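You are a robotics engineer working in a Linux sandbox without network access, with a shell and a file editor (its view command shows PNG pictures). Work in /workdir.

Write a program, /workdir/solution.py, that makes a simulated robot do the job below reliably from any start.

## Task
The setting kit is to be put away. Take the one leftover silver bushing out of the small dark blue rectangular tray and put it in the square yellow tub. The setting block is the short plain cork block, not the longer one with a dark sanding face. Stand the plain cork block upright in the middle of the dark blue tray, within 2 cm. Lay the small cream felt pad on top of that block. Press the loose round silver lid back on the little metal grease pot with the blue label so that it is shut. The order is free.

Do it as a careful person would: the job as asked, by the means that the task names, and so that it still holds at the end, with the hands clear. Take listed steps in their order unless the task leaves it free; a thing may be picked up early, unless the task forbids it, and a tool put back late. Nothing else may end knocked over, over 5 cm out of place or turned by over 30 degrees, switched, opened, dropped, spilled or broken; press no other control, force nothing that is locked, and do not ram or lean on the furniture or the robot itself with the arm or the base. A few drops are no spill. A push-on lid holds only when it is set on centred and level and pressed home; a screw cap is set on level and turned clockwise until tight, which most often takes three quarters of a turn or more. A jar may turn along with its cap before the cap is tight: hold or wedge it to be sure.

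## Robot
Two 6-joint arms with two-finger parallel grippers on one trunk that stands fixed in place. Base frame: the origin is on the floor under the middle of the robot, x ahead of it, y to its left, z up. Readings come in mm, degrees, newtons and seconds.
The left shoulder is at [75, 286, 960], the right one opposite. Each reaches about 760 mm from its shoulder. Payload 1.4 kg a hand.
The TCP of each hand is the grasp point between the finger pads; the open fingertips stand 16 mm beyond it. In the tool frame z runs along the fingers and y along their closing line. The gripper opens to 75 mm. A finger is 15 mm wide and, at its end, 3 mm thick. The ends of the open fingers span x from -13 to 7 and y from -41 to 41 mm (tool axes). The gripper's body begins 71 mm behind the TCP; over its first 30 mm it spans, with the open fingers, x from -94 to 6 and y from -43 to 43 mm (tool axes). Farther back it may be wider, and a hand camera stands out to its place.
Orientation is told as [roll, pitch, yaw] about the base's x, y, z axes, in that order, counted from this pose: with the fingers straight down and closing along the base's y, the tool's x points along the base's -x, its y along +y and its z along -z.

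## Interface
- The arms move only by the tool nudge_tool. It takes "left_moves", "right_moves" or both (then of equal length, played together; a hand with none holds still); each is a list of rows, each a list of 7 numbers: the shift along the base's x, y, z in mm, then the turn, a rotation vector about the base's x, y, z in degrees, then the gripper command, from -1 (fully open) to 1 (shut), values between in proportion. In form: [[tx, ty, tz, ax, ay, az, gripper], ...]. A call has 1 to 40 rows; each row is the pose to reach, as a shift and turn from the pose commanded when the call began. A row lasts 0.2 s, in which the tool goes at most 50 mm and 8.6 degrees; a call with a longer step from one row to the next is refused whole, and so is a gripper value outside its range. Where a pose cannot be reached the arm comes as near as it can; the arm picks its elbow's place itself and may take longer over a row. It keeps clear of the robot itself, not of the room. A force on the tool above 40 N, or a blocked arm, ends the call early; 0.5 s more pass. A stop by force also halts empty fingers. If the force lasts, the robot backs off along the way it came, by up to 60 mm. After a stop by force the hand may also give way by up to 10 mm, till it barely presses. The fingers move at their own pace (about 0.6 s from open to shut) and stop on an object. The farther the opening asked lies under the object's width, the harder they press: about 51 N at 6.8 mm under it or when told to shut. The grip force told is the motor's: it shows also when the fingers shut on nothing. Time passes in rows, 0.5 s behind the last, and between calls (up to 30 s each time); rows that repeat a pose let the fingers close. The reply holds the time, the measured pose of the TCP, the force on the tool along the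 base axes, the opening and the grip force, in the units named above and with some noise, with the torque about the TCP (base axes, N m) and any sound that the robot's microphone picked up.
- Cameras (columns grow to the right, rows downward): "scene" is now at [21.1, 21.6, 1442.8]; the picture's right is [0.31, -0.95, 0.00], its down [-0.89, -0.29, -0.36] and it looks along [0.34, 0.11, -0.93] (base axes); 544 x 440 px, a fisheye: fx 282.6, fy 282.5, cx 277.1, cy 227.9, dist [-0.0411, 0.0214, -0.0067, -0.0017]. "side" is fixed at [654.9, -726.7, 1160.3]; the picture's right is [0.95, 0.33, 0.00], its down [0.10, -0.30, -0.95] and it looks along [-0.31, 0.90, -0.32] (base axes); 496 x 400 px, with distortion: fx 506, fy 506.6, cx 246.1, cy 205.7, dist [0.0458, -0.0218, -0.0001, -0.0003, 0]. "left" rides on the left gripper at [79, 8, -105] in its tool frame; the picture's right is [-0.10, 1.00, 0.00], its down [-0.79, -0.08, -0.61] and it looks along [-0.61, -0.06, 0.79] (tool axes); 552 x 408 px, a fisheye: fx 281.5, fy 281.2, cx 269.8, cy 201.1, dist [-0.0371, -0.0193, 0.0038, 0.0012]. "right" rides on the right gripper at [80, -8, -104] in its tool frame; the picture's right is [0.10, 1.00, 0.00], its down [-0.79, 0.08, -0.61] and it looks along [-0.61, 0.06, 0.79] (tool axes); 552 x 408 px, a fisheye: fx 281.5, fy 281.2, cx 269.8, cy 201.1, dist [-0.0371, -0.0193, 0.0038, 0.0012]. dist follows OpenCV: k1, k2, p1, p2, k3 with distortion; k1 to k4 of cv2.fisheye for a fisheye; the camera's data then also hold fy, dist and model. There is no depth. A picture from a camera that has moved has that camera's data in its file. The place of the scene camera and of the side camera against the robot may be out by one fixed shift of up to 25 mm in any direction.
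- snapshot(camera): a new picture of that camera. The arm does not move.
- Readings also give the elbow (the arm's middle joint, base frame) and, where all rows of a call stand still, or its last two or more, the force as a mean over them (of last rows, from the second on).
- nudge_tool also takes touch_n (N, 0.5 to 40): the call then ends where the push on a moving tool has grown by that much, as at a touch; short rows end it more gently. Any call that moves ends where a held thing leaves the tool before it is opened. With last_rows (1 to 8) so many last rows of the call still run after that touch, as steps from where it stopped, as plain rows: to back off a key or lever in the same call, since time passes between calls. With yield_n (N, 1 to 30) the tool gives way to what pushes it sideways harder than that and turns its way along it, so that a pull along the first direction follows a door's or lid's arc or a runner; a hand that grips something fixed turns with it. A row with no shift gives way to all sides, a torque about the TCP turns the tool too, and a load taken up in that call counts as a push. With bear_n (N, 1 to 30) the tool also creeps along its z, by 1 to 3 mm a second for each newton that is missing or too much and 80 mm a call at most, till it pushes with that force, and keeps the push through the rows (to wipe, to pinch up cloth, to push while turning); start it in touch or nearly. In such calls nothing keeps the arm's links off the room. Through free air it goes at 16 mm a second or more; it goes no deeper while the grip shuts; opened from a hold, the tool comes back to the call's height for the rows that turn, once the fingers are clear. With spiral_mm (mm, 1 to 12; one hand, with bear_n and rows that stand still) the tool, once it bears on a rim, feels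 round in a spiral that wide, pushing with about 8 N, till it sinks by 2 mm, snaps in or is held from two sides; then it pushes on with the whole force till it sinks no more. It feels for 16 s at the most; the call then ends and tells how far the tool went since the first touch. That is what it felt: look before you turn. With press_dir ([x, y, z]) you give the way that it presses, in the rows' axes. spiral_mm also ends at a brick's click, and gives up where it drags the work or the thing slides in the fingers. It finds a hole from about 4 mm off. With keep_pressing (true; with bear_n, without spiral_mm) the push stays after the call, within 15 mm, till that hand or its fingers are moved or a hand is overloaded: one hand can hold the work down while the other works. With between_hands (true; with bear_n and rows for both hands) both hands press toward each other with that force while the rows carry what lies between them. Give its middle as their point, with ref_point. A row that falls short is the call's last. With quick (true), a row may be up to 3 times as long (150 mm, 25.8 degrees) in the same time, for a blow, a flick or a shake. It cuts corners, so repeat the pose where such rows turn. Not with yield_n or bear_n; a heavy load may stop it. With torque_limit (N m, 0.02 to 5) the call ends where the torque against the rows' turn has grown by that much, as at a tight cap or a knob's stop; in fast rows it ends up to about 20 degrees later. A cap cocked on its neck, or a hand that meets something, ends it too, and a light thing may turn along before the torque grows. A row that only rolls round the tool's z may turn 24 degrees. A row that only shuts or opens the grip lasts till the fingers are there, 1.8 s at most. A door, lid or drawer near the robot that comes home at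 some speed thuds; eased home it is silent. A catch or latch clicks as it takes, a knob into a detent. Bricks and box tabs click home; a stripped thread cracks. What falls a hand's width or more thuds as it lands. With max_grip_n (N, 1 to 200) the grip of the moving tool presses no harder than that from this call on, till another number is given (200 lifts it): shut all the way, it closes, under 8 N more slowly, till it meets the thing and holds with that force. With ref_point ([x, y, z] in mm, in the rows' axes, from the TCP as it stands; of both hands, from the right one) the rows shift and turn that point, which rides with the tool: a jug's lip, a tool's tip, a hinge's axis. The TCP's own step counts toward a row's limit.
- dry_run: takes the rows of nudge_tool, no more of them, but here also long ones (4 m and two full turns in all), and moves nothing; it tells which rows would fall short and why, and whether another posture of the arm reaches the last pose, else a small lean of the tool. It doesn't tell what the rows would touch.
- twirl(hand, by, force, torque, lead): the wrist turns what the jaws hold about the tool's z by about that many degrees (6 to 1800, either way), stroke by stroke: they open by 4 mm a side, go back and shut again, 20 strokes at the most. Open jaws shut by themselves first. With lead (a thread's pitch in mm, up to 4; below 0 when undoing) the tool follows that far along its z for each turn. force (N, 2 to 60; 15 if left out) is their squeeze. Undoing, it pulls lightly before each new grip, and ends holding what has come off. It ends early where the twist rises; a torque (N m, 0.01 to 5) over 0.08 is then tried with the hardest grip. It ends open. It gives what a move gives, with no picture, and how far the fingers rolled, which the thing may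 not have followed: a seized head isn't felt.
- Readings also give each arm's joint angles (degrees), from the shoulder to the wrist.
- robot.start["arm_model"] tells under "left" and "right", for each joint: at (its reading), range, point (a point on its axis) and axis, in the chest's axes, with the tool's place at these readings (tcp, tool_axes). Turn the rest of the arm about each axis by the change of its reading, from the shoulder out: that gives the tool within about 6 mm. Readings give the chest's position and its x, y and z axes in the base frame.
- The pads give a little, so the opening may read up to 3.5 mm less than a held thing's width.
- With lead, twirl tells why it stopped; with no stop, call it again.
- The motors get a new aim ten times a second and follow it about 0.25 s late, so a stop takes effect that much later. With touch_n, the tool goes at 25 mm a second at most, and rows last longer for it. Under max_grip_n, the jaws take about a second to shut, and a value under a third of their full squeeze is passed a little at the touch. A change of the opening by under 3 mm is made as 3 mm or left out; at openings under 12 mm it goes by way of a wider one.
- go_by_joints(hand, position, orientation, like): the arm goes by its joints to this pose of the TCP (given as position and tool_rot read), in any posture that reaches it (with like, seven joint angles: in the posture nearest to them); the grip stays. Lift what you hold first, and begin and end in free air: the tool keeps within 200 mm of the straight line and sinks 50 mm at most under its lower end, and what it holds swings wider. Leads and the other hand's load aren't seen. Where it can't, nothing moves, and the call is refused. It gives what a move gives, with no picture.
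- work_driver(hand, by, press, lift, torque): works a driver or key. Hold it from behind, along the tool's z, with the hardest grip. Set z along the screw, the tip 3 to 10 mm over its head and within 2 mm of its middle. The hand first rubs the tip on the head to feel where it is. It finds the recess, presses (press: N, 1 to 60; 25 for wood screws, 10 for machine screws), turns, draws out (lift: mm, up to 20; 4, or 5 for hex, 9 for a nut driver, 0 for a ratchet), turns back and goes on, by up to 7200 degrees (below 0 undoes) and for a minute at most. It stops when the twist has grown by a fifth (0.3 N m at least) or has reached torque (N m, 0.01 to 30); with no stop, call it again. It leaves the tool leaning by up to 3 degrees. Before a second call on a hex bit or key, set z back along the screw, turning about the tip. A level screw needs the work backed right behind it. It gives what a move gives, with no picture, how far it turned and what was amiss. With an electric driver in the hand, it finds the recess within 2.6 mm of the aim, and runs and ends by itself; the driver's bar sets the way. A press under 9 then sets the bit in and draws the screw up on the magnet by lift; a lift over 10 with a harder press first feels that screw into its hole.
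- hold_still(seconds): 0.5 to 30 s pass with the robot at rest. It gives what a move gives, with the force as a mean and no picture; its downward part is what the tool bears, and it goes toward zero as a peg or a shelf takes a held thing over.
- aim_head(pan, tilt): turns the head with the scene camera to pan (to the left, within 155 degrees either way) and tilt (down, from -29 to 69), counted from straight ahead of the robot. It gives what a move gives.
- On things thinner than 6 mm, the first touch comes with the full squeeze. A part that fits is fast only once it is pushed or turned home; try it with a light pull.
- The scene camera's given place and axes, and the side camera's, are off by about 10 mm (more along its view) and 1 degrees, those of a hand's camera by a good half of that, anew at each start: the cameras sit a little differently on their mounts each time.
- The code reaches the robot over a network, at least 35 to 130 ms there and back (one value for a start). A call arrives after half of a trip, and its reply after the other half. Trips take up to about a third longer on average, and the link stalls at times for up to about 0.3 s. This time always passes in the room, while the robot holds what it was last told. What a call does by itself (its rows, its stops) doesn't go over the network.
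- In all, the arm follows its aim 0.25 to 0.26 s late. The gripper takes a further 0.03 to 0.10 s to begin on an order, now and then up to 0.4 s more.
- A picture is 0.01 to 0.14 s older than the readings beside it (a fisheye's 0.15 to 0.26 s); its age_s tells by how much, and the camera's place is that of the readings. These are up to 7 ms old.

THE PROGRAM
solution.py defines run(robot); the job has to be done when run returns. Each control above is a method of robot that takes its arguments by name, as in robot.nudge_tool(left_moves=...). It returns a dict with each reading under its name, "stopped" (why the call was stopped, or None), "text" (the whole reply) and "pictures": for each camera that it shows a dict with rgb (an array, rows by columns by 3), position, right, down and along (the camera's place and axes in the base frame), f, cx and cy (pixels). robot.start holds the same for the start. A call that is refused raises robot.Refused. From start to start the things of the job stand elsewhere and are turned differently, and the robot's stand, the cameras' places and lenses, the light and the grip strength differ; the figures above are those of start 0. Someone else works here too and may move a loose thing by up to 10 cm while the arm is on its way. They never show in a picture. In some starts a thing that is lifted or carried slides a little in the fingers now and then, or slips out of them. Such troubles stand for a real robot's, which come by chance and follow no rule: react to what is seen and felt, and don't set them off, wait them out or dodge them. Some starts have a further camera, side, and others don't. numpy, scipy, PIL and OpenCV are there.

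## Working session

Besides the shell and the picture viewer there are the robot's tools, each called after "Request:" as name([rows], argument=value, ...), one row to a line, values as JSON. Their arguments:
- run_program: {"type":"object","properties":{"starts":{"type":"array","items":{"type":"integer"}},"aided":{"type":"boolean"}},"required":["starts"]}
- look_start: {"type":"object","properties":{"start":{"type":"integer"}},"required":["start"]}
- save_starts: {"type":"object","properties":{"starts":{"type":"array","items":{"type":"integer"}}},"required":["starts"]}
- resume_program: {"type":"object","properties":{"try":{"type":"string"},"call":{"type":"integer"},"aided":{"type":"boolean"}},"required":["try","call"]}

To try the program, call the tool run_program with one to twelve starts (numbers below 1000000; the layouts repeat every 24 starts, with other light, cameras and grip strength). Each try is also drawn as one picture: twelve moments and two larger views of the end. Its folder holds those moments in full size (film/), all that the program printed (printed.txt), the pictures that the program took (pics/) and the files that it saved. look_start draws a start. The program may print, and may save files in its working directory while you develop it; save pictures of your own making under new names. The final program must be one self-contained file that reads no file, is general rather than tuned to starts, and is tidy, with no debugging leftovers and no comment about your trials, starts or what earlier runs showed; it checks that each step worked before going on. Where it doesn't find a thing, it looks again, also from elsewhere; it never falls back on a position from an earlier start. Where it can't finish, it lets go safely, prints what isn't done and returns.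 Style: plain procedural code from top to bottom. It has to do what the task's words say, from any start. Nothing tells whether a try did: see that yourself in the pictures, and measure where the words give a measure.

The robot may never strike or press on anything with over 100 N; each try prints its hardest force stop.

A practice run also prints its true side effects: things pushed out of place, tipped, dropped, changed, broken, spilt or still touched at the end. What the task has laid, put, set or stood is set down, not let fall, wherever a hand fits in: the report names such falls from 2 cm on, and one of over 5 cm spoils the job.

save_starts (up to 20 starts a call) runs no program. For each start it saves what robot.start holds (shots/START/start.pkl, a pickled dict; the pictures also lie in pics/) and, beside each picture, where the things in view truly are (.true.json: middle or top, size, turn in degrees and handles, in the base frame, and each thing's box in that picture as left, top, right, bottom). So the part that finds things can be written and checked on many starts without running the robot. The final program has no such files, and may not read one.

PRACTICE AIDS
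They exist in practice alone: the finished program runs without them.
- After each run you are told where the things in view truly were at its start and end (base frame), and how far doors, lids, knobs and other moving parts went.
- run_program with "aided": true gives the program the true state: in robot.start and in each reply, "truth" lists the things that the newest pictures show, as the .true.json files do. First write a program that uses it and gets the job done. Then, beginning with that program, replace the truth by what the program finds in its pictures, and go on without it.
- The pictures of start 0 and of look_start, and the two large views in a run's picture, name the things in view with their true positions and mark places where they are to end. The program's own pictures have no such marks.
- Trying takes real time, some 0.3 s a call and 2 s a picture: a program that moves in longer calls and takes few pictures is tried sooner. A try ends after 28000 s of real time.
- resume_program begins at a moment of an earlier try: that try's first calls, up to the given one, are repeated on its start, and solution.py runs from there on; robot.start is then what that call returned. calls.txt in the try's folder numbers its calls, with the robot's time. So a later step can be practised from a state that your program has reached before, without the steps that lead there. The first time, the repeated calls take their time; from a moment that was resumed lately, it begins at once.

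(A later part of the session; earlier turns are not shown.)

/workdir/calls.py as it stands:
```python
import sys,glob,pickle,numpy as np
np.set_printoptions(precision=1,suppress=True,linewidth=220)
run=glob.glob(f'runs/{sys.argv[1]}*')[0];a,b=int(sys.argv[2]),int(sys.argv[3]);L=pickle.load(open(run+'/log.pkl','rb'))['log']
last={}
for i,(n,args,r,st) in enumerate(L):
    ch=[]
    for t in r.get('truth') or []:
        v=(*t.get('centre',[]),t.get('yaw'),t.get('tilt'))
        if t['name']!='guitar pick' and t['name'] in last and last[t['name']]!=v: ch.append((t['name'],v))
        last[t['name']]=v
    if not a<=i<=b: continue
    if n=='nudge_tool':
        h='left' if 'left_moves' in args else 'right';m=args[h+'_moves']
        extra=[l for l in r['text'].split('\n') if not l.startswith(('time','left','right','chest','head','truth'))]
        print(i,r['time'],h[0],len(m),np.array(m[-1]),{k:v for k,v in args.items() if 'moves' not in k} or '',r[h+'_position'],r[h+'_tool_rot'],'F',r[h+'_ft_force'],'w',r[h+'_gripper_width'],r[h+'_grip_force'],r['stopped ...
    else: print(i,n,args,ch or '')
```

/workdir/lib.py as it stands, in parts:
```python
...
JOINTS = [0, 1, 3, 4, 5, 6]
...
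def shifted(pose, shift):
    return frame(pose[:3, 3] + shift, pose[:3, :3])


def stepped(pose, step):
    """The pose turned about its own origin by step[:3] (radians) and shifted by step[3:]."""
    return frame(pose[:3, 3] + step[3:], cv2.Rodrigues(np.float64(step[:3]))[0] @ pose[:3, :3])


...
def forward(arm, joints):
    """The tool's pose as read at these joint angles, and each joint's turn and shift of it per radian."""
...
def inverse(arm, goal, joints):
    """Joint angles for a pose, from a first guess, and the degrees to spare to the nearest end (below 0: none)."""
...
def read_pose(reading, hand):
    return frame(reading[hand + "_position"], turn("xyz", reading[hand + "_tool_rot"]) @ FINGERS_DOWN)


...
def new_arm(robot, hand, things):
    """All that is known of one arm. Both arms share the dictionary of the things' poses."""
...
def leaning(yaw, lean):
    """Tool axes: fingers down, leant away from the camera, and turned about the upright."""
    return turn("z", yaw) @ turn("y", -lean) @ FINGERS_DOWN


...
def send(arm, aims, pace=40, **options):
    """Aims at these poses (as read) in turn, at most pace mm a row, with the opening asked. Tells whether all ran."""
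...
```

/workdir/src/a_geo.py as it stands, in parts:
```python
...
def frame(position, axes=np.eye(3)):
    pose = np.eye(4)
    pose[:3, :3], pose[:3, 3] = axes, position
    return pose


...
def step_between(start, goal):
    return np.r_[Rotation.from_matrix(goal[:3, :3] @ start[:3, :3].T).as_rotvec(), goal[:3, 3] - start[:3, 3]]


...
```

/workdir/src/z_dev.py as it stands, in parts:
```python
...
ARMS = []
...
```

View /workdir/runs/008_start3/film.png

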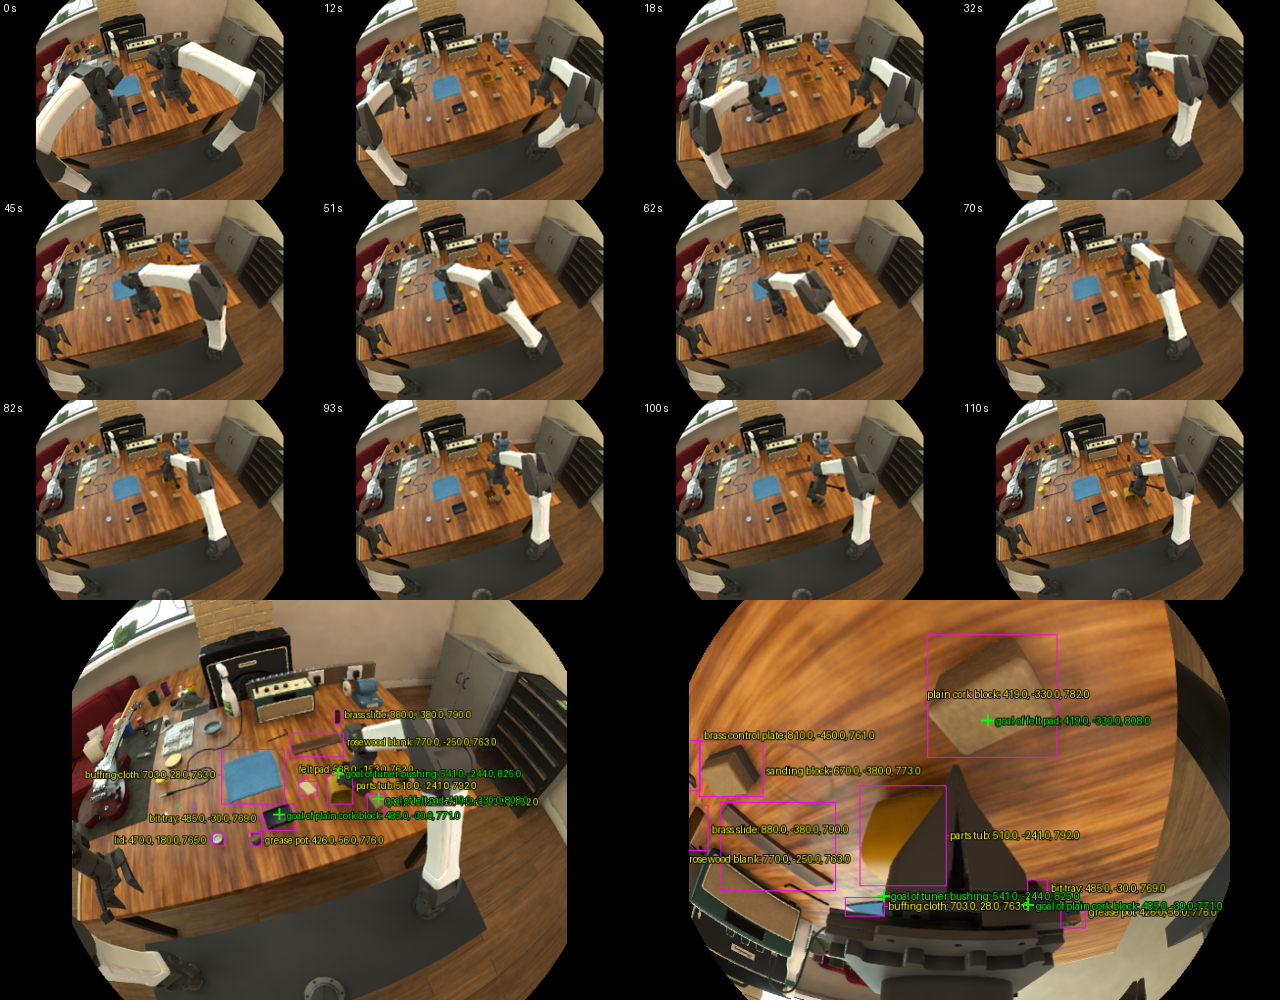

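```bash
cd /workdir && cat t_lag.py; ls runs; python3 calls.py 008_start12 40 75 | cut -c1-260
```

```text
import pickle,types,numpy as np,cv2
from lib import *
np.set_printoptions(precision=2,suppress=True,linewidth=200)
im=np.full((6*200,6*260,3),255,np.uint8);row=0
for run in(2,12,15):
    L=pickle.load(open(f'runs/004_start{run}/log.pkl','rb'))
    for h in('right','left'):
        arm=new_arm(types.SimpleNamespace(start=L[0][1]),h,{});D=[];prev=None;pc=None
        for t,r,c in L:
            if t!='move': continue
            cmd=frame(c[h][0],c[h][1]@FINGERS_DOWN)
            q=inverse(arm,read_pose(r,h),r[h+'_joint angles'])[0];qc=inverse(arm,cmd,q)[0]
            if prev is not None and not np.allclose(cmd,pc): D.append(((q-prev)[JOINTS],(qc-q)[JOINTS],np.abs(forward(arm,q)[1][5])))
            prev=q;pc=cmd
        dq,lag,lev=map(np.array,zip(*D))
        up=[lag[dq[:,j]>.4,j] for j in range(6)];dn=[lag[dq[:,j]<-.4,j] for j in range(6)]
        print(run,h,'up',np.array([np.mean(u) for u in up]),np.array([np.std(u) for u in up]),'down',np.array([np.mean(u) for u in dn]),np.array([np.std(u) for u in dn]))
        for j in range(6):
            cv2.line(im,(j*260,row*200+100),(j*260+255,row*200+100),(200,200,200));cv2.line(im,(j*260+130,row*200),(j*260+130,row*200+195),(200,200,200))
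            for a,b,l in zip(dq[:,j],lag[:,j],lev[:,1]): cv2.circle(im,(int(j*260+130+np.arcsinh(a*4)*19),int(row*200+100-b*70)),2,(int(np.clip(500-l,0,255)),0,int(np.clip(l-250,0,255))),-1)
        row+=1
cv2.imwrite('/tmp/m.png',im)
003_start0
004_start12
004_start15
004_start2
007_start0
008_start1
008_start12
008_start3
008_start6
40 snapshot {'camera': 'right'} 
41 72.7 r 5 [ 0.6  0.6 52.9 -0.   0.  -0.   1. ]  [485.8, 43.2, 890.8] [4.6, -32.2, -30.1] F [-1.7, -3.3, -0.6] w 8.2 54.2   [('tuner bushing', (493.0, 27.0, 868.0, 105.0, 2))]
42 73.9 r 3 [ -7.7  -6.  -20.9  -2.2   2.4  -0.    1. ]  [478.4, 37.6, 874.7] [1.2, -31.1, -28.2] F [1.2, 0.1, 1.3] w 8.2 53.7   [('tuner bushing', (485.0, 20.0, 853.0, 105.0, 1))]
43 78.3 r 19 [ 172.3 -144.4   26.1   -0.3  -19.2   89.6    1. ]  [647.0, -107.9, 890.5] [-7.1, -46.8, 66.8] F [-7.1, -0.7, -1.3] w 8.2 53.7   [('tuner bushing', (645.0, -105.0, 866.0, -166.0, 14))]
44 snapshot {'camera': 'right'} 
45 79.7 r 4 [  0.9   3.4 -18.9  -0.   -0.   13.8   1. ]  [651.4, -102.7, 884.9] [-9.1, -47.6, 78.8] F [-5.6, -0.2, 1.7] w 8.2 53.5   [('tuner bushing', (625.0, -104.0, 839.0, -156.0, 14))]
46 snapshot {'camera': 'right'} [('tuner bushing', (624.0, -104.0, 837.0, -156.0, 14))]
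47 82.1 r 8 [ -1.5   1.8 -62.9  -0.8  -0.2   3.8   1. ]  [647.9, -102.5, 820.5] [-8.8, -46.3, 82.2] F [4.7, 1.4, 1.2] w 8.2 54.1   [('tuner bushing', (637.0, -102.0, 798.0, -152.0, 15)), ('parts tub', (628.0, -117.0, 795.0, 164.0, 0))]
48 83.3 r 3 [ 1.9  0.5 -8.1 -0.4  0.3 -0.6  1. ]  [649.2, -102.4, 816.2] [-8.9, -46.3, 82.2] F [-13.7, -1.9, -0.3] w 8.2 53.9   [('tuner bushing', (637.0, -102.0, 794.0, -152.0, 15)), ('parts tub', (631.0, -120.0, 795.0, 165.0, 0))]
49 snapshot {'camera': 'right'} [('tuner bushing', (638.0, -102.0, 796.0, -152.0, 15))]
50 84.8 r 2 [0.  0.  0.  0.  0.  0.  0.6] {'max_grip_n': 200} [651.2, -100.5, 816.0] [-9.1, -46.4, 82.5] F [8.2, 0.1, 2.7] w 12.2 0.0   [('tuner bushing', (639.0, -100.0, 771.0, -152.0, 1)), ('parts tub', (632.0, -121.0, 795.0, 165.0, 1))]
51 86.0 r 5 [-1.8 -0.4 67.6 -0.2  0.8  0.1  0.6]  [631.8, -103.9, 815.4] [-2.4, -45.1, 77.9] F [6.5, -0.4, 0.8] w 13.9 0.0 stopped in row 4 (right hand): the force on the tool passed its limit at 40 N (the readings are from after the stop); the commanded pose 
52 snapshot {'camera': 'right'} 
53 87.8 r 5 [-1.  -0.2 54.6 -0.1  0.4 -0.  -0.4]  [629.6, -103.5, 824.8] [-2.4, -45.3, 78.6] F [-4.1, -0.7, 0.9] w 29.2 0.1 stopped in row 4 (right hand): the force on the tool passed its limit at 40 N (the readings are from after the stop); the commanded pose
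54 snapshot {'camera': 'right'} 
55 90.9 r 12 [-204.7 -102.8   18.3  -14.4    0.8  -14.3   -0.4]  [425.0, -204.6, 843.5] [-5.8, -30.8, 66.8] F [5.4, 0.4, -0.6] w 29.9 0.1  ['stops so far: 2, the hardest at 40 N'] [('tuner bushing', (490.0, -200.0, 846.0, -162.0, 9)), ('parts tub', (474.0, -21
56 92.1 r 3 [-3.3  1.3 -5.5  1.5 -0.4 -0.8 -0.4]  [439.7, -201.5, 851.9] [-9.7, -34.7, 67.7] F [5.9, 1.5, 4.0] w 30.3 0.1  ['stops so far: 2, the hardest at 40 N'] [('tuner bushing', (463.0, -203.0, 819.0, -163.0, 7)), ('parts tub', (449.0, -216.0, 844.0, 147.
57 93.3 r 3 [-18.9  -3.2 -15.8  -1.3   4.4   0.7  -0.4]  [450.3, -198.7, 863.7] [-13.5, -36.9, 70.4] F [0.7, -0.7, 9.2] w 30.3 0.0  ['stops so far: 2, the hardest at 40 N'] [('tuner bushing', (462.0, -204.0, 819.0, -163.0, 7)), ('parts tub', (447.0, -217.0, 84
58 94.7 r 4 [-28.9  -6.  -22.9  -2.1   7.6   0.1  -0.4]  [448.2, -197.9, 861.3] [-12.9, -36.8, 70.3] F [-1.1, -1.5, 17.6] w 30.3 0.0  ['stops so far: 2, the hardest at 40 N'] [('tuner bushing', (461.0, -204.0, 819.0, -163.0, 7)), ('parts tub', (446.0, -217.0, 
59 96.1 r 4 [-26.8  -6.8 -20.7  -2.2   7.1  -0.2  -0.4]  [445.9, -197.5, 852.8] [-9.6, -35.7, 68.5] F [-0.5, -2.3, 25.3] w 30.3 0.1  ['stops so far: 2, the hardest at 40 N'] [('tuner bushing', (462.0, -203.0, 818.0, -163.0, 6)), ('parts tub', (447.0, -217.0, 8
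60 snapshot {'camera': 'right'} 
61 98.5 r 8 [ 68.5  15.8  47.2   4.5 -16.9   0.5  -0.4]  [451.0, -197.1, 864.0] [-13.3, -36.9, 70.7] F [2.7, -1.7, 11.2] w 30.3 0.0  ['stops so far: 2, the hardest at 40 N'] [('tuner bushing', (461.0, -202.0, 819.0, -162.0, 6)), ('parts tub', (446.0, -215.0, 8
62 99.9 r 4 [-29.6  -7.5 -29.3  -2.2   7.4  -0.4  -0.4]  [449.1, -196.2, 860.7] [-12.3, -36.6, 69.9] F [-2.4, -3.2, 21.3] w 30.3 0.1  ['stops so far: 2, the hardest at 40 N'] [('tuner bushing', (461.0, -201.0, 818.0, -163.0, 6)), ('parts tub', (446.0, -215.0, 
63 101.3 r 4 [-27.3  -9.5 -26.2  -2.2   6.6  -0.3  -0.4]  [446.1, -196.9, 851.6] [-9.8, -36.4, 68.5] F [-3.3, -3.1, 32.5] w 30.6 0.1  ['stops so far: 2, the hardest at 40 N'] [('tuner bushing', (462.0, -201.0, 818.0, -163.0, 5)), ('parts tub', (447.0, -215.0, 
64 102.8 r 4 [-23.1  -7.5 -13.   -2.6   3.9  -0.   -0.4]  [454.9, -194.9, 864.8] [-12.1, -38.8, 69.8] F [-2.3, -1.9, 4.4] w 30.3 0.0 stopped in row 4 (right hand): the force on the tool passed its limit at 40 N (the readings are from after the stop); the comma
65 105.6 r 11 [-36.   -9.9 -63.1  -4.7   7.8   0.4  -0.4]  [454.7, -192.4, 855.5] [-12.5, -38.1, 69.8] F [-5.1, -4.3, 30.6] w 30.9 0.0  ['stops so far: 3, the hardest at 40 N'] [('tuner bushing', (467.0, -196.0, 818.0, -163.0, 5)), ('parts tub', (452.0, -210.0
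66 107.1 r 10 [-33.2 -12.9 -47.7  -3.5   7.3   0.1  -0.4]  [460.5, -189.1, 866.4] [-13.2, -40.7, 70.4] F [-1.1, -2.1, 5.3] w 31.3 0.0 stopped in row 5 (right hand): the force on the tool passed its limit at 41 N (the readings are from after the stop); the comm
67 108.5 r 2 [0. 0. 0. 0. 0. 0. 1.] {'max_grip_n': 200} [459.3, -189.9, 860.0] [-13.2, -39.8, 70.4] F [-1.6, 0.3, 1.6] w 0.0 38.3  ['stops so far: 4, the hardest at 41 N'] [('tuner bushing', (468.0, -191.0, 814.0, -164.0, 5)), ('parts tub', (456.0, -208.0, 839
68 snapshot {'camera': 'right'} 
69 110.1 r 4 [ 1.2 -1.1 30.2 -0.3 -0.3 -0.2  1. ]  [454.1, -193.1, 878.1] [-12.1, -38.5, 69.4] F [-1.6, -0.6, -1.4] w 0.0 38.2  ['stops so far: 4, the hardest at 41 N'] [('tuner bushing', (468.0, -191.0, 812.0, -162.0, 13)), ('parts tub', (460.0, -209.0, 836.0
70 111.3 r 3 [ 5.4  3.3 11.5  0.9 -1.2  0.3  1. ]  [461.5, -191.6, 888.9] [-13.0, -39.1, 70.1] F [1.0, 0.0, -2.3] w 0.0 38.6  ['stops so far: 4, the hardest at 41 N'] [('tuner bushing', (479.0, -193.0, 806.0, -150.0, 20)), ('parts tub', (465.0, -210.0, 833.0, 
71 snapshot {'camera': 'right'} 
72 113.5 r 7 [-2.4 -4.2 92.  -1.4  1.3 -0.5  1. ]  [460.6, -194.4, 979.1] [-12.0, -37.7, 69.3] F [1.3, -1.0, -2.1] w 0.0 38.6  ['stops so far: 4, the hardest at 41 N'] [('tuner bushing', (496.0, -192.0, 771.0, -108.0, 105)), ('parts tub', (507.0, -216.0, 792.0
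73 114.7 r 3 [ 1.1  2.9 12.4  1.1 -1.3  0.1  1. ]  [460.0, -192.9, 991.5] [-13.1, -38.8, 69.8] F [1.4, -0.5, -1.5] w 0.0 39.0  ['stops so far: 4, the hardest at 41 N'] 
74 117.5 r 11 [ 54.2 234.3 -17.2   2.2   2.8 -15.8   1. ]  [515.5, 43.1, 987.0] [-9.7, -40.7, 52.6] F [-5.3, -5.3, -3.0] w 0.0 38.5  ['stops so far: 4, the hardest at 41 N'] 
75 119.3 r 6 [  0.5   0.9 -77.    0.5  -0.7  -0.4   1. ]  [518.1, 45.6, 911.2] [-10.0, -41.4, 52.2] F [2.6, 0.6, 1.3] w 0.0 38.5  ['stops so far: 4, the hardest at 41 N'] 
```

```bash
cd /workdir && python3 - <<'E'
import pickle,numpy as np
L=pickle.load(open('runs/008_start12/log.pkl','rb'))['log']
print(L[0][2]['arm_model']['right']['range'])
for i in range(42,56):
    r=L[i][2];print(i,L[i][0],r.get('right_joint angles'),r.get('right_elbow'),r.get('right_moment'))
print(L[51][2]['text'][:1200])
E
cat runs/008_start12/printed.txt | head -14; ls runs/008_start12/pics | sed -n 15,30p; ls runs/008_start12/film
```

```text
[[-148.0, 173.0], [-88.0, 118.0], [0.0, 0.0], [2.0, 175.0], [-88.0, 88.0], [2.0, 178.0], [-118.0, 118.0]]
42 nudge_tool [43.7, 61.1, 0.0, 37.1, 69.9, 119.0, 68.5] [241.2, -126.8, 1088.0] [-0.02, 0.04, 0.02]
43 nudge_tool [12.4, 59.8, 0.0, 43.6, 39.1, 58.9, -40.5] [302.0, -246.1, 1092.8] [-0.04, -0.01, -0.05]
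44 snapshot None None None
45 nudge_tool [11.6, 73.7, 0.0, 17.2, 56.4, 52.3, -51.7] [328.2, -244.8, 1033.9] [0.0, -0.09, -0.02]
46 snapshot None None None
47 nudge_tool [11.7, 74.0, 0.0, 30.2, 46.5, 51.5, -56.4] [328.0, -245.0, 1033.0] [-0.04, 0.09, -0.06]
48 nudge_tool [11.6, 75.1, 0.0, 29.2, 46.5, 51.5, -56.3] [329.1, -244.2, 1027.9] [0.02, -0.09, -0.04]
49 snapshot None None None
50 nudge_tool [11.7, 76.6, 0.0, 26.2, 47.7, 51.4, -56.3] [331.2, -244.1, 1020.9] [-0.13, 0.22, 0.05]
51 nudge_tool [11.7, 75.6, 0.0, 27.0, 52.9, 50.9, -56.4] [330.0, -243.8, 1026.1] [-0.17, 0.09, 0.03]
52 snapshot None None None
53 nudge_tool [11.6, 74.8, 0.0, 26.5, 54.5, 50.4, -57.2] [329.0, -245.1, 1029.0] [-0.14, 0.07, -0.01]
54 snapshot None None None
55 nudge_tool [10.1, 16.6, 0.0, 120.0, 20.2, 68.3, -50.6] [154.1, -282.9, 1213.2] [0.07, 0.09, 0.07]
time: 86.0
left_position: [274.3, 395.7, 936.2]
left_tool_rot: [-2.1, 3.1, 22.6]
left_ft_force: [0.5, 0.4, -0.1]
left_moment: [0.0, 0.01, 0.06]
left_gripper_width: 75.1
left_grip_force: 0.1
left_joint angles: [-25.0, 5.3, 0.0, 109.6, 68.2, 88.1, -2.4]
left_elbow: [100.1, 319.1, 1222.7]
right_position: [631.8, -103.9, 815.4]
right_tool_rot: [-2.4, -45.1, 77.9]
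right_ft_force: [6.5, -0.4, 0.8]
right_moment: [-0.17, 0.09, 0.03]
right_gripper_width: 13.9
right_grip_force: 0.0
right_joint angles: [11.7, 75.6, 0.0, 27.0, 52.9, 50.9, -56.4]
right_elbow: [330.0, -243.8, 1026.1]
right hand out of reach, approached as far as the arm can: row 3 (row 3: the arm is stretched; short by 12.0 mm and 0.0 degrees)
right joints allow a turn about the tool's z of: [0.0, -60.0]
chest position: [-0.2, -0.1, 959.9]
chest axes: [[1.0, 0.0, 0.0001], [0.0, 1.0, 0.0], [-0.0001, 0.0, 1.0]]
head pan, tilt: [-6.4, 42.9]
stops so far: 1, the hardest at 40 N
stopped in row 4 (right hand): the force on the tool passed its limit at 40 N (the readings are from after the stop); the commanded pose is now the measured one
['tray', 'pot', 'lid', 'bushing', 'pad', 'block', 'sanding block', 'tub']
bushing right travel True {'pad', 'tray', 'bushing', 'block'}
  near True {'pad', 'tray', 'bushing', 'block'}
  over True [-0.   0.2  0.  -0.3  0.4 11. ]
  at True [-0.1  0.   0.   0.3 -0.1 -0. ] [-1.9 -3.1  0.2]
  shut 8.2 54.0 [ 0.  -0.1 -0.1  1.2  0.2 -0.3] {'pad', 'tray', 'block'}
  held [ 0.   0.1 -0.   0.3 -1.  -1.1]
  lift True 8.2
bushing carry True 8.2 {'tray', 'tub'}
  near False set() [ 1.  -0.4 -3.5  2.  -1.1 67.4]
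  at True [ 0.   0.   0.1 -0.7 -0.8 -0.5] [-13.7  -1.9  -0.3]
  open 12.2 [ 0.1 -0.1 11.1 -0.9  9.9 -0.8] []
  STOP 51 stopped in row 4 (right hand): the force on the tool passed its limit at 40 N (the readings are from after the stop); the commanded pose is now the measured one
  up False {'pad', 'tray'}
011_left.json
011_left.png
014_left.json
014_left.png
016_left.json
016_left.png
020_right.json
020_right.png
023_right.json
023_right.png
025_right.json
025_right.png
028_right.json
028_right.png
030_right.json
030_right.png
00_0s.png
01_18s.png
02_38s.png
03_62s.png
04_78s.png
05_96s.png
06_107s.png
07_127s.png
08_153s.png
09_179s.png
10_211s.png
11_246s.png
```

View /workdir/runs/008_start12/film.png

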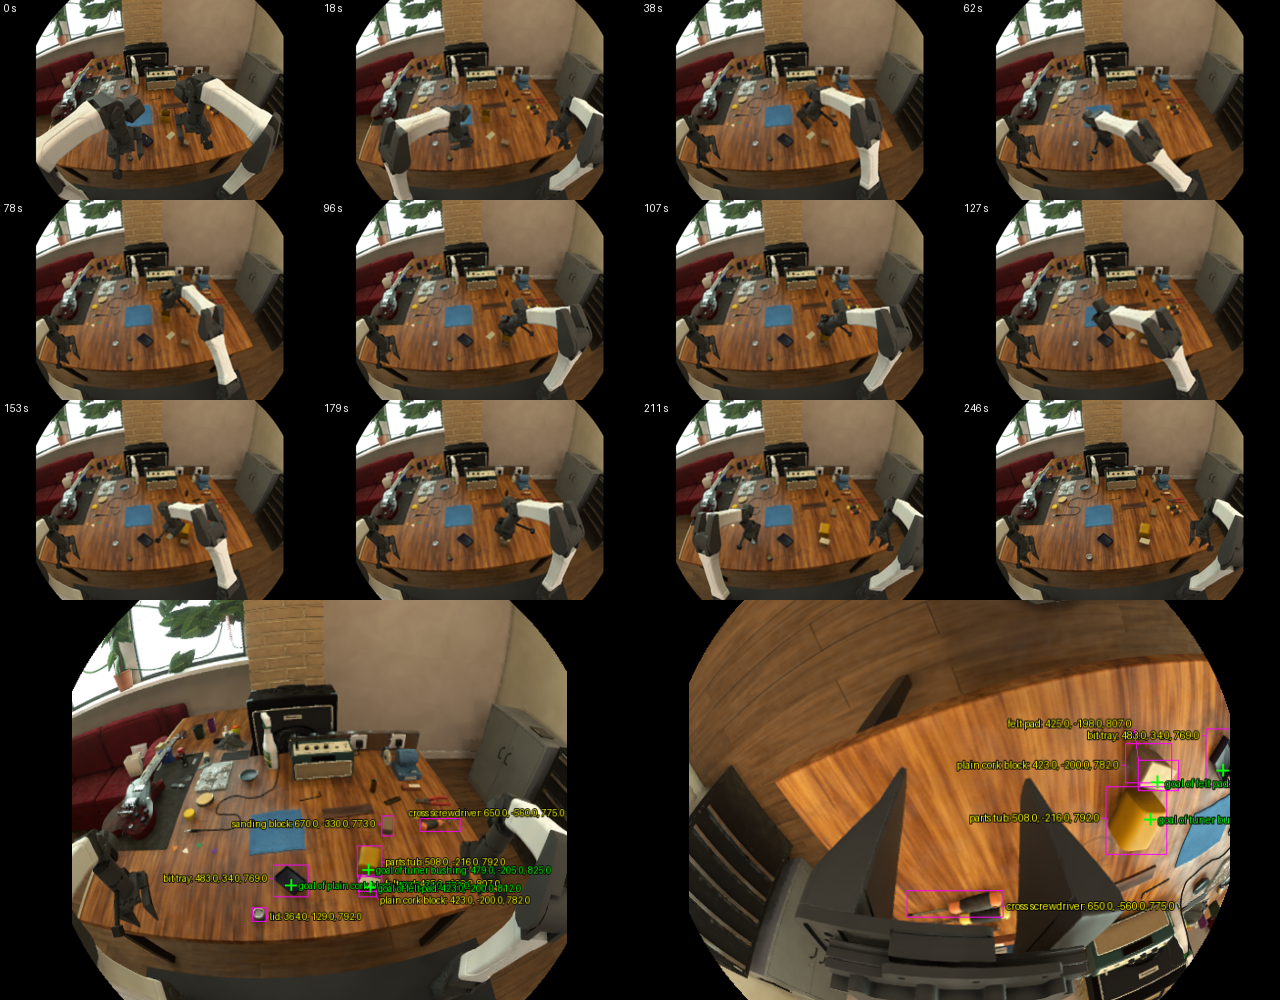

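```bash
cd /workdir && export OMP_NUM_THREADS=1 && cat > t_lag2.py <<'E'
import pickle,types,glob,sys,numpy as np,cv2
from lib import *
np.set_printoptions(precision=2,suppress=True,linewidth=200)
def data(run):
    L=pickle.load(open(run+'/log.pkl','rb'))['log'];out={}
    for h in('right','left'):
        arm=new_arm(types.SimpleNamespace(start=L[0][2]),h,{});D=[];aim=arm['tool'];prev=inverse(arm,aim,arm['joints'])[0];pq=prev;bad=0
        for i,(n,args,r,st) in enumerate(L):
            if n!='nudge_tool' or h+'_moves' not in args: continue
            m=np.array(args[h+'_moves']);last=aim
            aims=[stepped(last,np.r_[np.radians(x[3:6]),x[:3]]) for x in m];aim=aims[-1]
            q=inverse(arm,read_pose(r,h),r[h+'_joint angles'])[0]
            if r['stopped'] or 'out of reach' in r['text']: aim=read_pose(r,h);prev=q;pq=q;bad=1;continue
            qc=inverse(arm,aim,q)[0];qb=inverse(arm,aims[max(0,len(aims)-3)] if len(aims)>2 else last,q)[0]
            tool,rates=forward(arm,q)
            if not bad: D.append(dict(i=i,q=q[JOINTS],dq=(q-prev)[JOINTS],lag=(qc-q)[JOINTS],lag0=(pq-prev)[JOINTS],last=(qc-qb)[JOINTS],lever=rates[5],z=tool[2,3],n=len(m),F=r[h+'_ft_force'],load=st[0 if h=='left' else 1][0] if st else None))
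            prev=q;pq=qc
        out[h]=D
    return out
if __name__=='__main__':
    runs=sys.argv[1:];im=np.full((2*len(runs)*200,6*260,3),255,np.uint8);row=0
    for run in runs:
        for h,D in data('runs/'+run).items():
            D=[d for d in D if d['z']>812]
            for j in range(6):
                cv2.line(im,(j*260,row*200+100),(j*260+255,row*200+100),(200,200,200));cv2.line(im,(j*260+130,row*200),(j*260+130,row*200+195),(200,200,200))
                for d in D:
                    l=abs(d['lever'][1]);cv2.circle(im,(int(j*260+130+np.arcsinh(d['dq'][j]*4)*19),int(row*200+100-d['lag'][j]*60)),2,(int(np.clip(550-l,0,255)),0,int(np.clip(l-300,0,255))),-1)
            row+=1
    cv2.imwrite('/tmp/m.png',im)
E
python3 t_lag2.py 007_start0 008_start1 008_start3 008_start6
```

```text
(no output)
```

View /tmp/m.png

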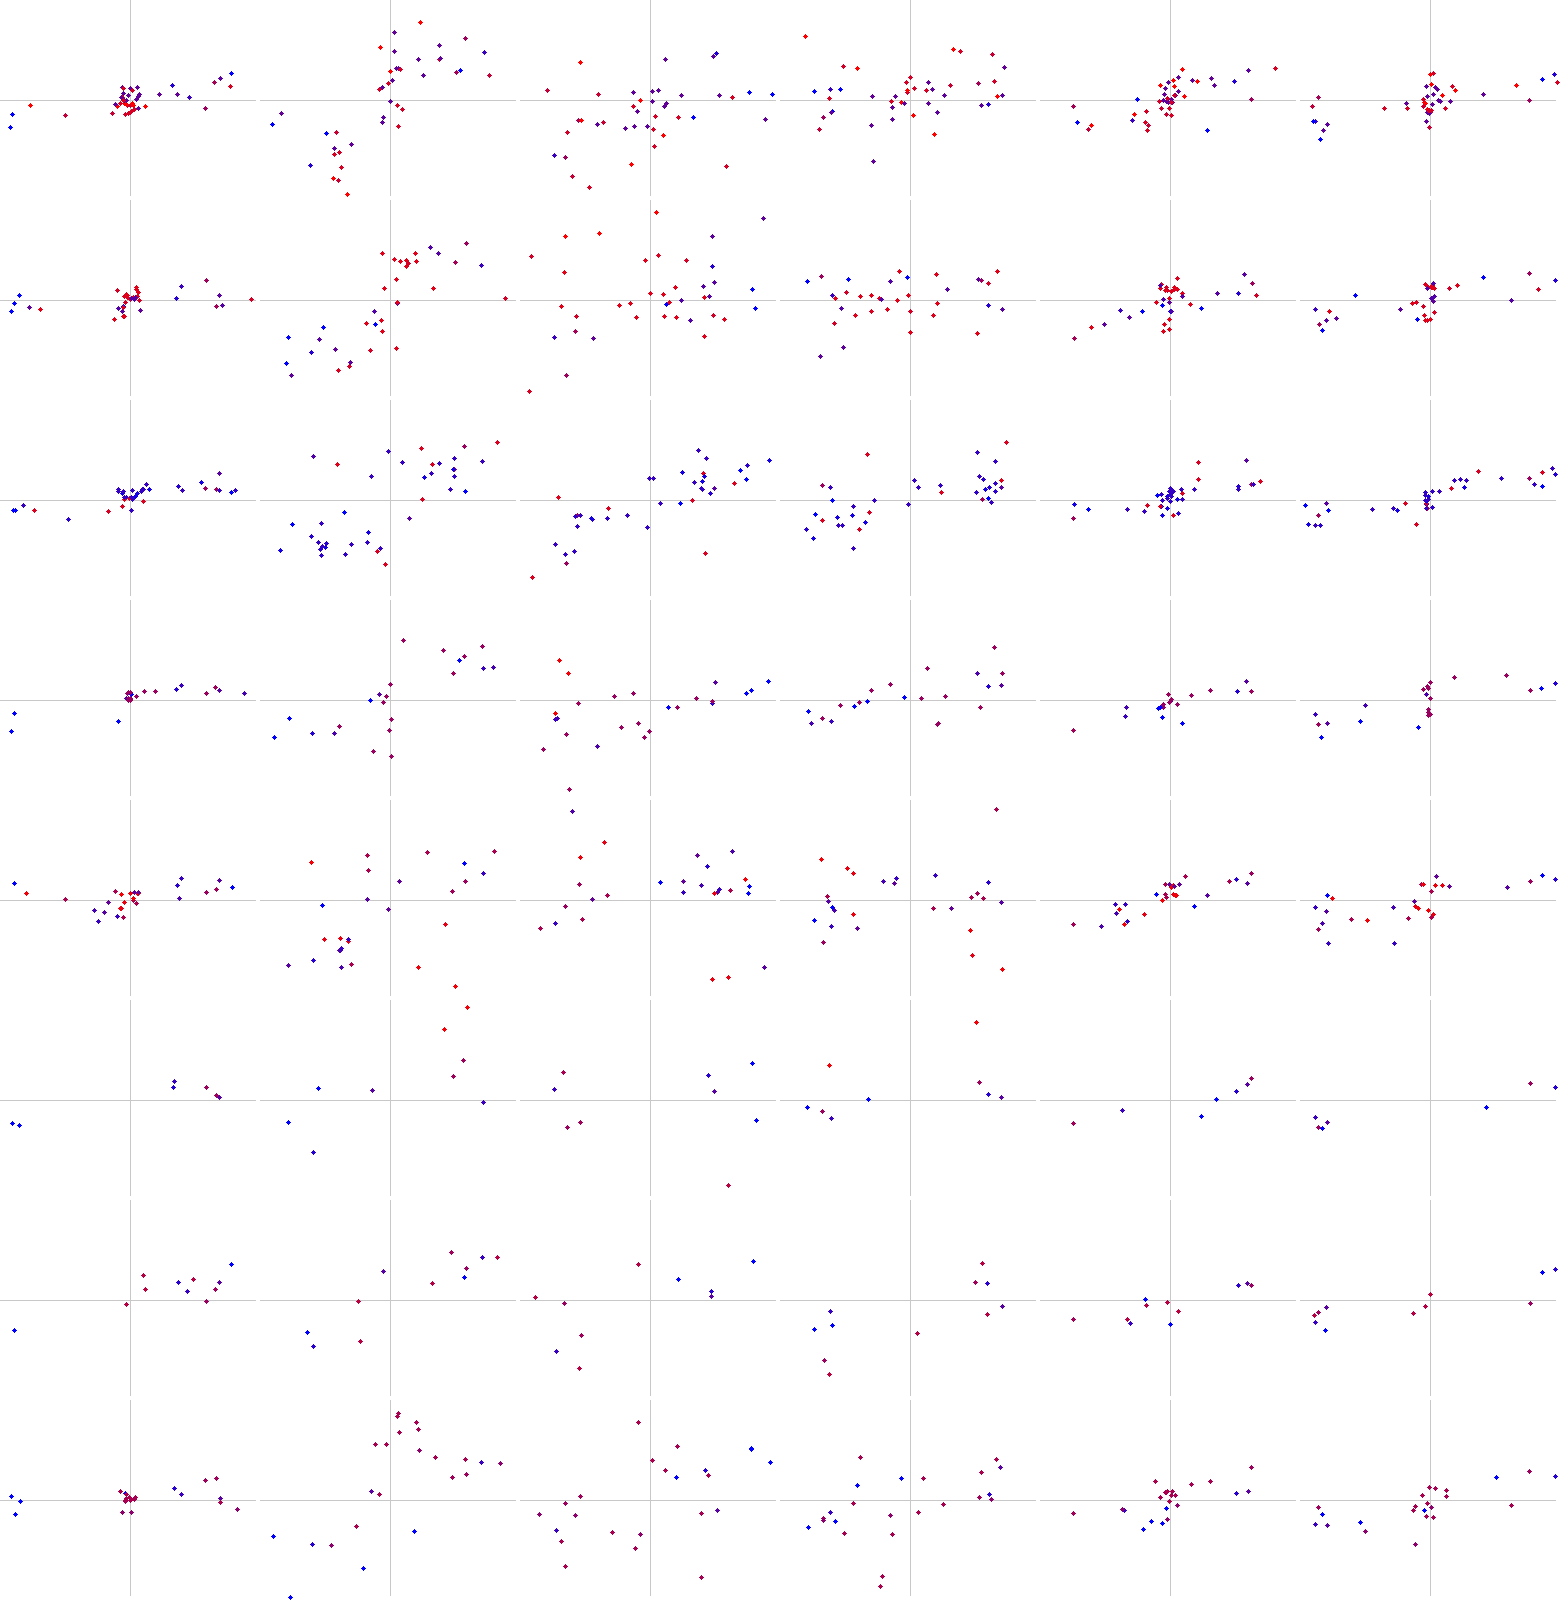

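```bash
cd /workdir && export OMP_NUM_THREADS=1 && python3 - <<'E'
from t_lag2 import *
for run,a,b in(('008_start3',28,66),('008_start6',28,60)):
  for h,D in data('runs/'+run).items():
    for d in D:
        if a<=d['i']<=b: print(d['i'],h[0],d['n'],'q',d['q'][1:4].round(1),'dq',d['dq'][1:4],'lag',d['lag'][1:4],'F',d['F'],round(d['z']))
E
```

```text
28 r 3 q [60.5 42.2 70.8] dq [ 0.87 -1.15  0.4 ] lag [ 0.8   0.07 -0.14] F [-2.6, -1.2, 1.3] 851
30 r 4 q [60.1 50.7 61.3] dq [-0.36  8.48 -9.5 ] lag [0.74 0.15 0.06] F [6.0, 3.5, 1.5] 817
31 r 3 q [61.5 50.4 61.5] dq [ 1.37 -0.29  0.21] lag [ 0.84 -0.61  0.47] F [-5.9, -3.2, 0.1] 807
33 r 3 q [62.4 51.  60.7] dq [ 0.92  0.62 -0.78] lag [ 0.38  0.19 -0.25] F [-5.0, -2.8, 0.0] 796
34 r 3 q [62.4 50.8 60.7] dq [-0.05 -0.24  0.01] lag [-1.04  0.01 -0.19] F [0.1, -0.3, -1.2] 798
35 r 3 q [61.9 51.2 60.3] dq [-0.5   0.46 -0.4 ] lag [-1.   -0.15  0.21] F [2.6, 1.3, -1.6] 800
36 r 6 q [62.6 52.8 58.5] dq [ 0.75  1.55 -1.81] lag [ 0.65 -0.32 -0.01] F [-6.1, -3.0, 0.0] 787
37 r 3 q [62.9 51.7 59.2] dq [ 0.29 -1.09  0.66] lag [ 0.37  0.03 -0.23] F [-5.2, -3.6, -0.2] 789
38 r 2 q [62.7 52.3 58.3] dq [-0.2   0.67 -0.91] lag [ 0.56 -0.63  0.68] F [2.1, 1.1, -0.3] 788
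40 r 4 q [61.8 47.9 64.2] dq [-0.91 -4.46  5.91] lag [-1.08 -0.32  0.03] F [-5.5, -3.9, -2.0] 815
42 r 5 q [61.4 36.  76.3] dq [ -0.36 -11.89  12.1 ] lag [ 0.49 -2.88  1.51] F [3.3, 2.1, -1.4] 870
43 r 13 q [69.  21.6 67.5] dq [  7.57 -14.35  -8.79] lag [-1.79  4.   -2.76] F [-8.5, 0.7, -0.2] 872
45 r 3 q [61.3 40.3 54.3] dq [ -7.74  18.7  -13.18] lag [0.63 0.34 0.68] F [-7.5, -0.2, -2.5] 859
46 r 3 q [63.6 39.  57.6] dq [ 2.34 -1.33  3.29] lag [-0.41  0.95 -0.92] F [-6.7, 0.0, -0.7] 841
47 r 3 q [61.9 42.3 54.2] dq [-1.73  3.28 -3.36] lag [-0.64 -1.32  0.52] F [3.4, 0.7, -1.3] 843
48 r 3 q [62.4 37.4 57.2] dq [ 0.53 -4.93  2.99] lag [-1.13  0.71 -0.51] F [14.1, 1.1, 0.1] 862
49 r 3 q [61.3 41.1 54.8] dq [-1.08  3.78 -2.4 ] lag [-0.68  0.1  -0.24] F [3.9, 0.2, -0.1] 854
51 r 9 q [65.8 47.  44.9] dq [ 4.42  5.88 -9.98] lag [ 0.93  0.69 -0.49] F [2.0, -0.3, 2.9] 790
52 r 3 q [65.7 47.1 44.8] dq [-0.02  0.05 -0.02] lag [-0.6   2.05 -0.69] F [6.6, 0.1, 1.7] 790
53 r 3 q [64.8 49.3 43.9] dq [-0.93  2.24 -0.9 ] lag [-0.98  0.99  0.16] F [6.5, 0.4, -1.5] 788
54 r 4 q [64.2 47.8 44.8] dq [-0.6  -1.52  0.91] lag [-0.67 -0.41  0.18] F [4.8, -0.3, -1.7] 801
55 r 4 q [64.9 47.5 45.2] dq [ 0.73 -0.34  0.4 ] lag [ 0.63  0.95 -0.52] F [-2.4, -0.3, 1.7] 795
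57 r 2 q [64.8 47.7 45.1] dq [-0.1   0.23 -0.13] lag [ 0.72  0.71 -0.39] F [0.3, -0.6, 1.8] 795
58 r 5 q [67.  29.3 61.3] dq [  2.15 -18.34  16.19] lag [-2.17  3.11 -1.16] F [5.5, 0.9, 0.4] 857
59 r 3 q [63.  37.2 58.8] dq [-4.02  7.88 -2.46] lag [-0.66 -1.29  0.45] F [-5.7, -0.3, -4.4] 856
60 r 3 q [66.8 28.3 62.9] dq [ 3.87 -8.95  4.09] lag [-1.44  3.77 -2.04] F [5.7, 0.0, 1.7] 863
62 r 7 q [40.3 81.1 54.1] dq [-26.54  52.84  -8.88] lag [-1.09 -1.12 -0.03] F [-3.3, -0.3, -1.7] 842
63 r 3 q [38.5 78.5 55.2] dq [-1.76 -2.6   1.11] lag [-0.83  0.01 -0.15] F [8.3, 0.3, 0.1] 865
64 r 3 q [38.5 80.  53.2] dq [-0.02  1.54 -2.01] lag [-0.16  0.74 -0.47] F [3.1, 0.6, 1.6] 858
65 r 3 q [38.6 80.8 52.9] dq [ 0.13  0.72 -0.23] lag [0.31 0.32 0.28] F [4.1, -0.2, 1.1] 854
28 r 3 q [66.3 32.  74.8] dq [ 1.13 -0.16  0.11] lag [ 0.28  0.6  -0.56] F [-4.3, -3.7, 0.6] 846
30 r 4 q [65.6 39.6 66. ] dq [-0.65  7.6  -8.78] lag [-0.03  1.91 -1.24] F [1.2, 0.5, 2.3] 818
31 r 3 q [67.3 40.9 65.3] dq [ 1.7   1.23 -0.66] lag [-0.22  1.88 -1.21] F [-2.9, -3.3, 0.1] 798
32 r 3 q [66.7 43.1 64.1] dq [-0.62  2.2  -1.26] lag [-1.11  0.12 -0.1 ] F [5.6, 3.2, -0.9] 794
33 r 3 q [66.  41.1 64.9] dq [-0.71 -1.95  0.82] lag [-0.72 -1.1   0.74] F [1.0, 0.8, -2.3] 808
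34 r 3 q [65.8 41.3 65.5] dq [-0.2   0.2   0.63] lag [ 0.16 -0.38  0.32] F [-2.1, -2.1, 0.2] 809
36 r 3 q [65.7 42.2 63.9] dq [-0.12  0.92 -1.65] lag [ 0.76  0.58 -0.42] F [-0.8, -0.6, 2.3] 806
37 r 3 q [66.7 42.5 64.1] dq [1.03 0.25 0.2 ] lag [ 0.13  0.71 -0.67] F [-5.1, -2.9, 0.5] 797
38 r 3 q [66.  43.9 63.1] dq [-0.67  1.39 -1.  ] lag [-0.55 -0.41  0.04] F [1.9, 2.9, -0.6] 796
39 r 3 q [65.9 42.9 63.6] dq [-0.14 -0.94  0.54] lag [-0.42 -1.    0.4 ] F [0.4, 1.5, -2.1] 801
40 r 5 q [65.9 44.9 61.2] dq [ 0.    1.95 -2.39] lag [ 1.33 -0.51  0.12] F [-1.3, -2.0, 1.9] 793
41 r 3 q [67.1 43.9 61.8] dq [ 1.22 -0.94  0.55] lag [ 0.8  -0.42  0.12] F [-8.5, -5.9, 0.8] 787
42 r 4 q [67.  44.1 61.9] dq [-0.14  0.16  0.1 ] lag [-0.93  0.26 -0.21] F [2.4, 2.2, -0.6] 787
43 r 3 q [66.7 44.2 61.8] dq [-0.28  0.08 -0.02] lag [-1.1   0.36 -0.45] F [3.0, 2.5, -1.3] 789
44 r 3 q [66.1 45.2 61. ] dq [-0.65  1.01 -0.79] lag [-0.63 -0.5   0.16] F [-0.8, -0.4, -1.5] 790
45 r 2 q [66.  45.3 60.9] dq [-0.09  0.06 -0.1 ] lag [-0.54 -0.56  0.25] F [6.7, 4.7, -0.1] 791
47 r 4 q [65.4 40.3 66.7] dq [-0.58 -4.98  5.77] lag [-0.68 -1.14  0.61] F [-0.5, -0.5, -2.1] 817
```

```bash
cd /workdir && export OMP_NUM_THREADS=1 && python3 - <<'E'
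from t_lag2 import *
for run in('008_start3','008_start6'):
    L=pickle.load(open('runs/'+run+'/log.pkl','rb'))['log'];tool={};M={}
    for i,(n,args,r,st) in enumerate(L[:75]):
        if n in('nudge_tool','start'):
            for h in('left','right'): tool[h]=read_pose(r,h)
            t=r['time']
        for c,p in r['pictures'].items():
            if c in tool:
                P=frame(p['position'],Rotation.from_matrix(np.array([p['right'],p['down'],p['along']]).T).as_matrix())
                if c not in M: M[c]=np.linalg.inv(tool[c])@P
                print(i,n,c,step_between(tool[c],P@np.linalg.inv(M[c]))*[57,57,57,1,1,1],p.get('age_s'))
print(L[29][2].keys(),L[29][2]['text'][:600])
E
```

```text
0 start right [-0.  0. -0.  0.  0.  0.] 0.226
0 start left [-0. -0.  0.  0.  0.  0.] 0.17
3 snapshot left [ 0.09  0.02 -0.06  0.27  0.59 -0.22] 0.172
5 snapshot left [-0.    0.01 -0.09 -0.09  0.07 -0.01] 0.194
7 snapshot left [ 0.05 -0.01 -0.03 -0.22 -0.21 -0.21] 0.184
9 snapshot left [-0.07  0.04 -0.12 -0.79  0.65 -0.41] 0.197
11 snapshot left [-0.06  0.11 -0.06 -0.78  0.32 -0.19] 0.186
13 snapshot left [-0.06 -0.01 -0.02  0.1   0.24  0.04] 0.173
16 snapshot right [-0.05  0.07  0.06 -0.39 -0.02 -0.07] 0.237
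18 snapshot right [ 0.   -0.02  0.07 -0.16 -0.16  0.17] 0.249
20 snapshot right [-0.03  0.01  0.02 -0.18 -0.15  0.  ] 0.239
22 snapshot right [ 0.03 -0.06  0.06  0.3   0.26  0.13] 0.252
24 snapshot right [ 0.14 -0.06 -0.01  0.36  0.63  0.06] 0.231
26 snapshot right [-0.01 -0.07  0.01  0.03  0.26 -0.01] 0.251
29 snapshot right [-0.03  0.01  0.04 -0.03  0.13 -0.1 ] 0.23
32 snapshot right [-0.02  0.    0.02  0.18  0.08  0.18] 0.249
39 snapshot right [ 0.01 -0.01  0.03 -0.06  0.02  0.13] 0.239
41 snapshot right [-0.01 -0.03  0.01  0.16  0.07  0.03] 0.236
44 snapshot right [-0.09  0.27 -0.03 -0.92 -0.35 -1.72] 0.231
50 snapshot right [-0.1  -0.01 -0.04  0.05  0.23 -0.13] 0.233
56 snapshot right [-0.09 -0.08 -0.05 -0.01 -0.26  0.07] 0.24
61 snapshot right [-0.12  0.16  0.04 -0.51 -0.18 -1.04] 0.229
66 snapshot right [ 0.01 -0.01  0.03 -0.17  0.31  0.12] 0.247
69 snapshot right [ 0.03 -0.08  0.06  0.08  0.49  0.34] 0.252
0 start right [ 0. -0.  0.  0.  0.  0.] 0.235
0 start left [-0. -0.  0.  0.  0.  0.] 0.205
3 snapshot left [-0.06  0.06  0.06 -0.27  0.11  0.14] 0.207
5 snapshot left [-0.03  0.03  0.05  0.16 -0.17 -0.16] 0.199
7 snapshot left [-0.12  0.01  0.05 -0.46 -0.21  0.15] 0.208
9 snapshot left [-0.07 -0.    0.07 -0.31 -0.05  0.18] 0.203
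11 snapshot left [-0.1  -0.06  0.04  0.01 -0.71  0.03] 0.186
13 snapshot left [-0.04  0.02 -0.04  0.05 -0.22 -0.02] 0.199
16 snapshot right [-0.09 -0.09  0.02  0.48 -0.11 -0.18] 0.249
18 snapshot right [-0.02 -0.07  0.07 -0.06  0.23 -0.22] 0.255
20 snapshot right [-0.03 -0.06  0.03  0.37  0.15 -0.16] 0.24
22 snapshot right [ 0.03  0.01  0.1   0.09  0.53 -0.26] 0.246
24 snapshot right [-0.02  0.11  0.09 -0.53  0.32 -0.71] 0.238
26 snapshot right [ 0.02 -0.01  0.06  0.07  0.18 -0.1 ] 0.252
29 snapshot right [-0.03 -0.    0.03 -0.3   0.4  -0.19] 0.244
35 snapshot right [-0.04  0.02  0.07 -0.45  0.25 -0.5 ] 0.25
46 snapshot right [ 0.01  0.01  0.02 -0.53  0.28 -0.18] 0.257
48 snapshot right [ 0.01 -0.03 -0.   -0.45  0.29 -0.37] 0.243
50 snapshot right [ 0.3  -0.29  0.01  0.91  1.04  1.27] 0.249
56 snapshot right [-0.16 -0.02  0.04  0.32  0.35  0.01] 0.242
59 snapshot right [-0.12 -0.07  0.14  0.45  0.09  0.12] 0.24
64 snapshot right [-0.17 -0.1   0.02  0.26  0.34  0.3 ] 0.252
70 snapshot right [-0.05 -0.12  0.1   0.16  0.59 -0.26] 0.229
74 snapshot right [ 0.03 -0.04  0.07 -0.06  0.24 -0.48] 0.231
dict_keys(['stopped', 'text', 'taken', 'truth', 'pictures']) taken
```

```bash
cd /workdir && cat > exp1.py <<'E'

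def _run(robot):
    things = {}
    arms = [new_arm(robot, hand, things) for hand in ("left", "right")]
    ARMS[:] = arms
    arm = arms[1]
    arm['mount'] = np.eye(4)
    for x, lean in ((450, 10), (560, 15), (610, 22)):
        goal = frame([x, -286, 890], leaning(0, lean))
        send(arm, [goal])
        for sh in ([0,0,0],[0,0,0],[0,0,0],[0,0,-10],[0,0,-10],[0,0,-12],[0,0,-14],[0,0,-16],[0,0,-14],[0,0,-12],[0,0,-10],[0,0,-5],[0,0,0],[0,0,5],[0,0,10],[0,0,10],[0,0,0],[-3,0,0],[-6,0,0],[-9,0,0],[-6,0,0],[-3,0,0],[0,0,0],[3,0,0],[0,0,0]):
            send(arm, [shifted(goal, sh)])
E
cat lib.py src/z_dev.py exp1.py > solution.py
```

```text
(no output)
```

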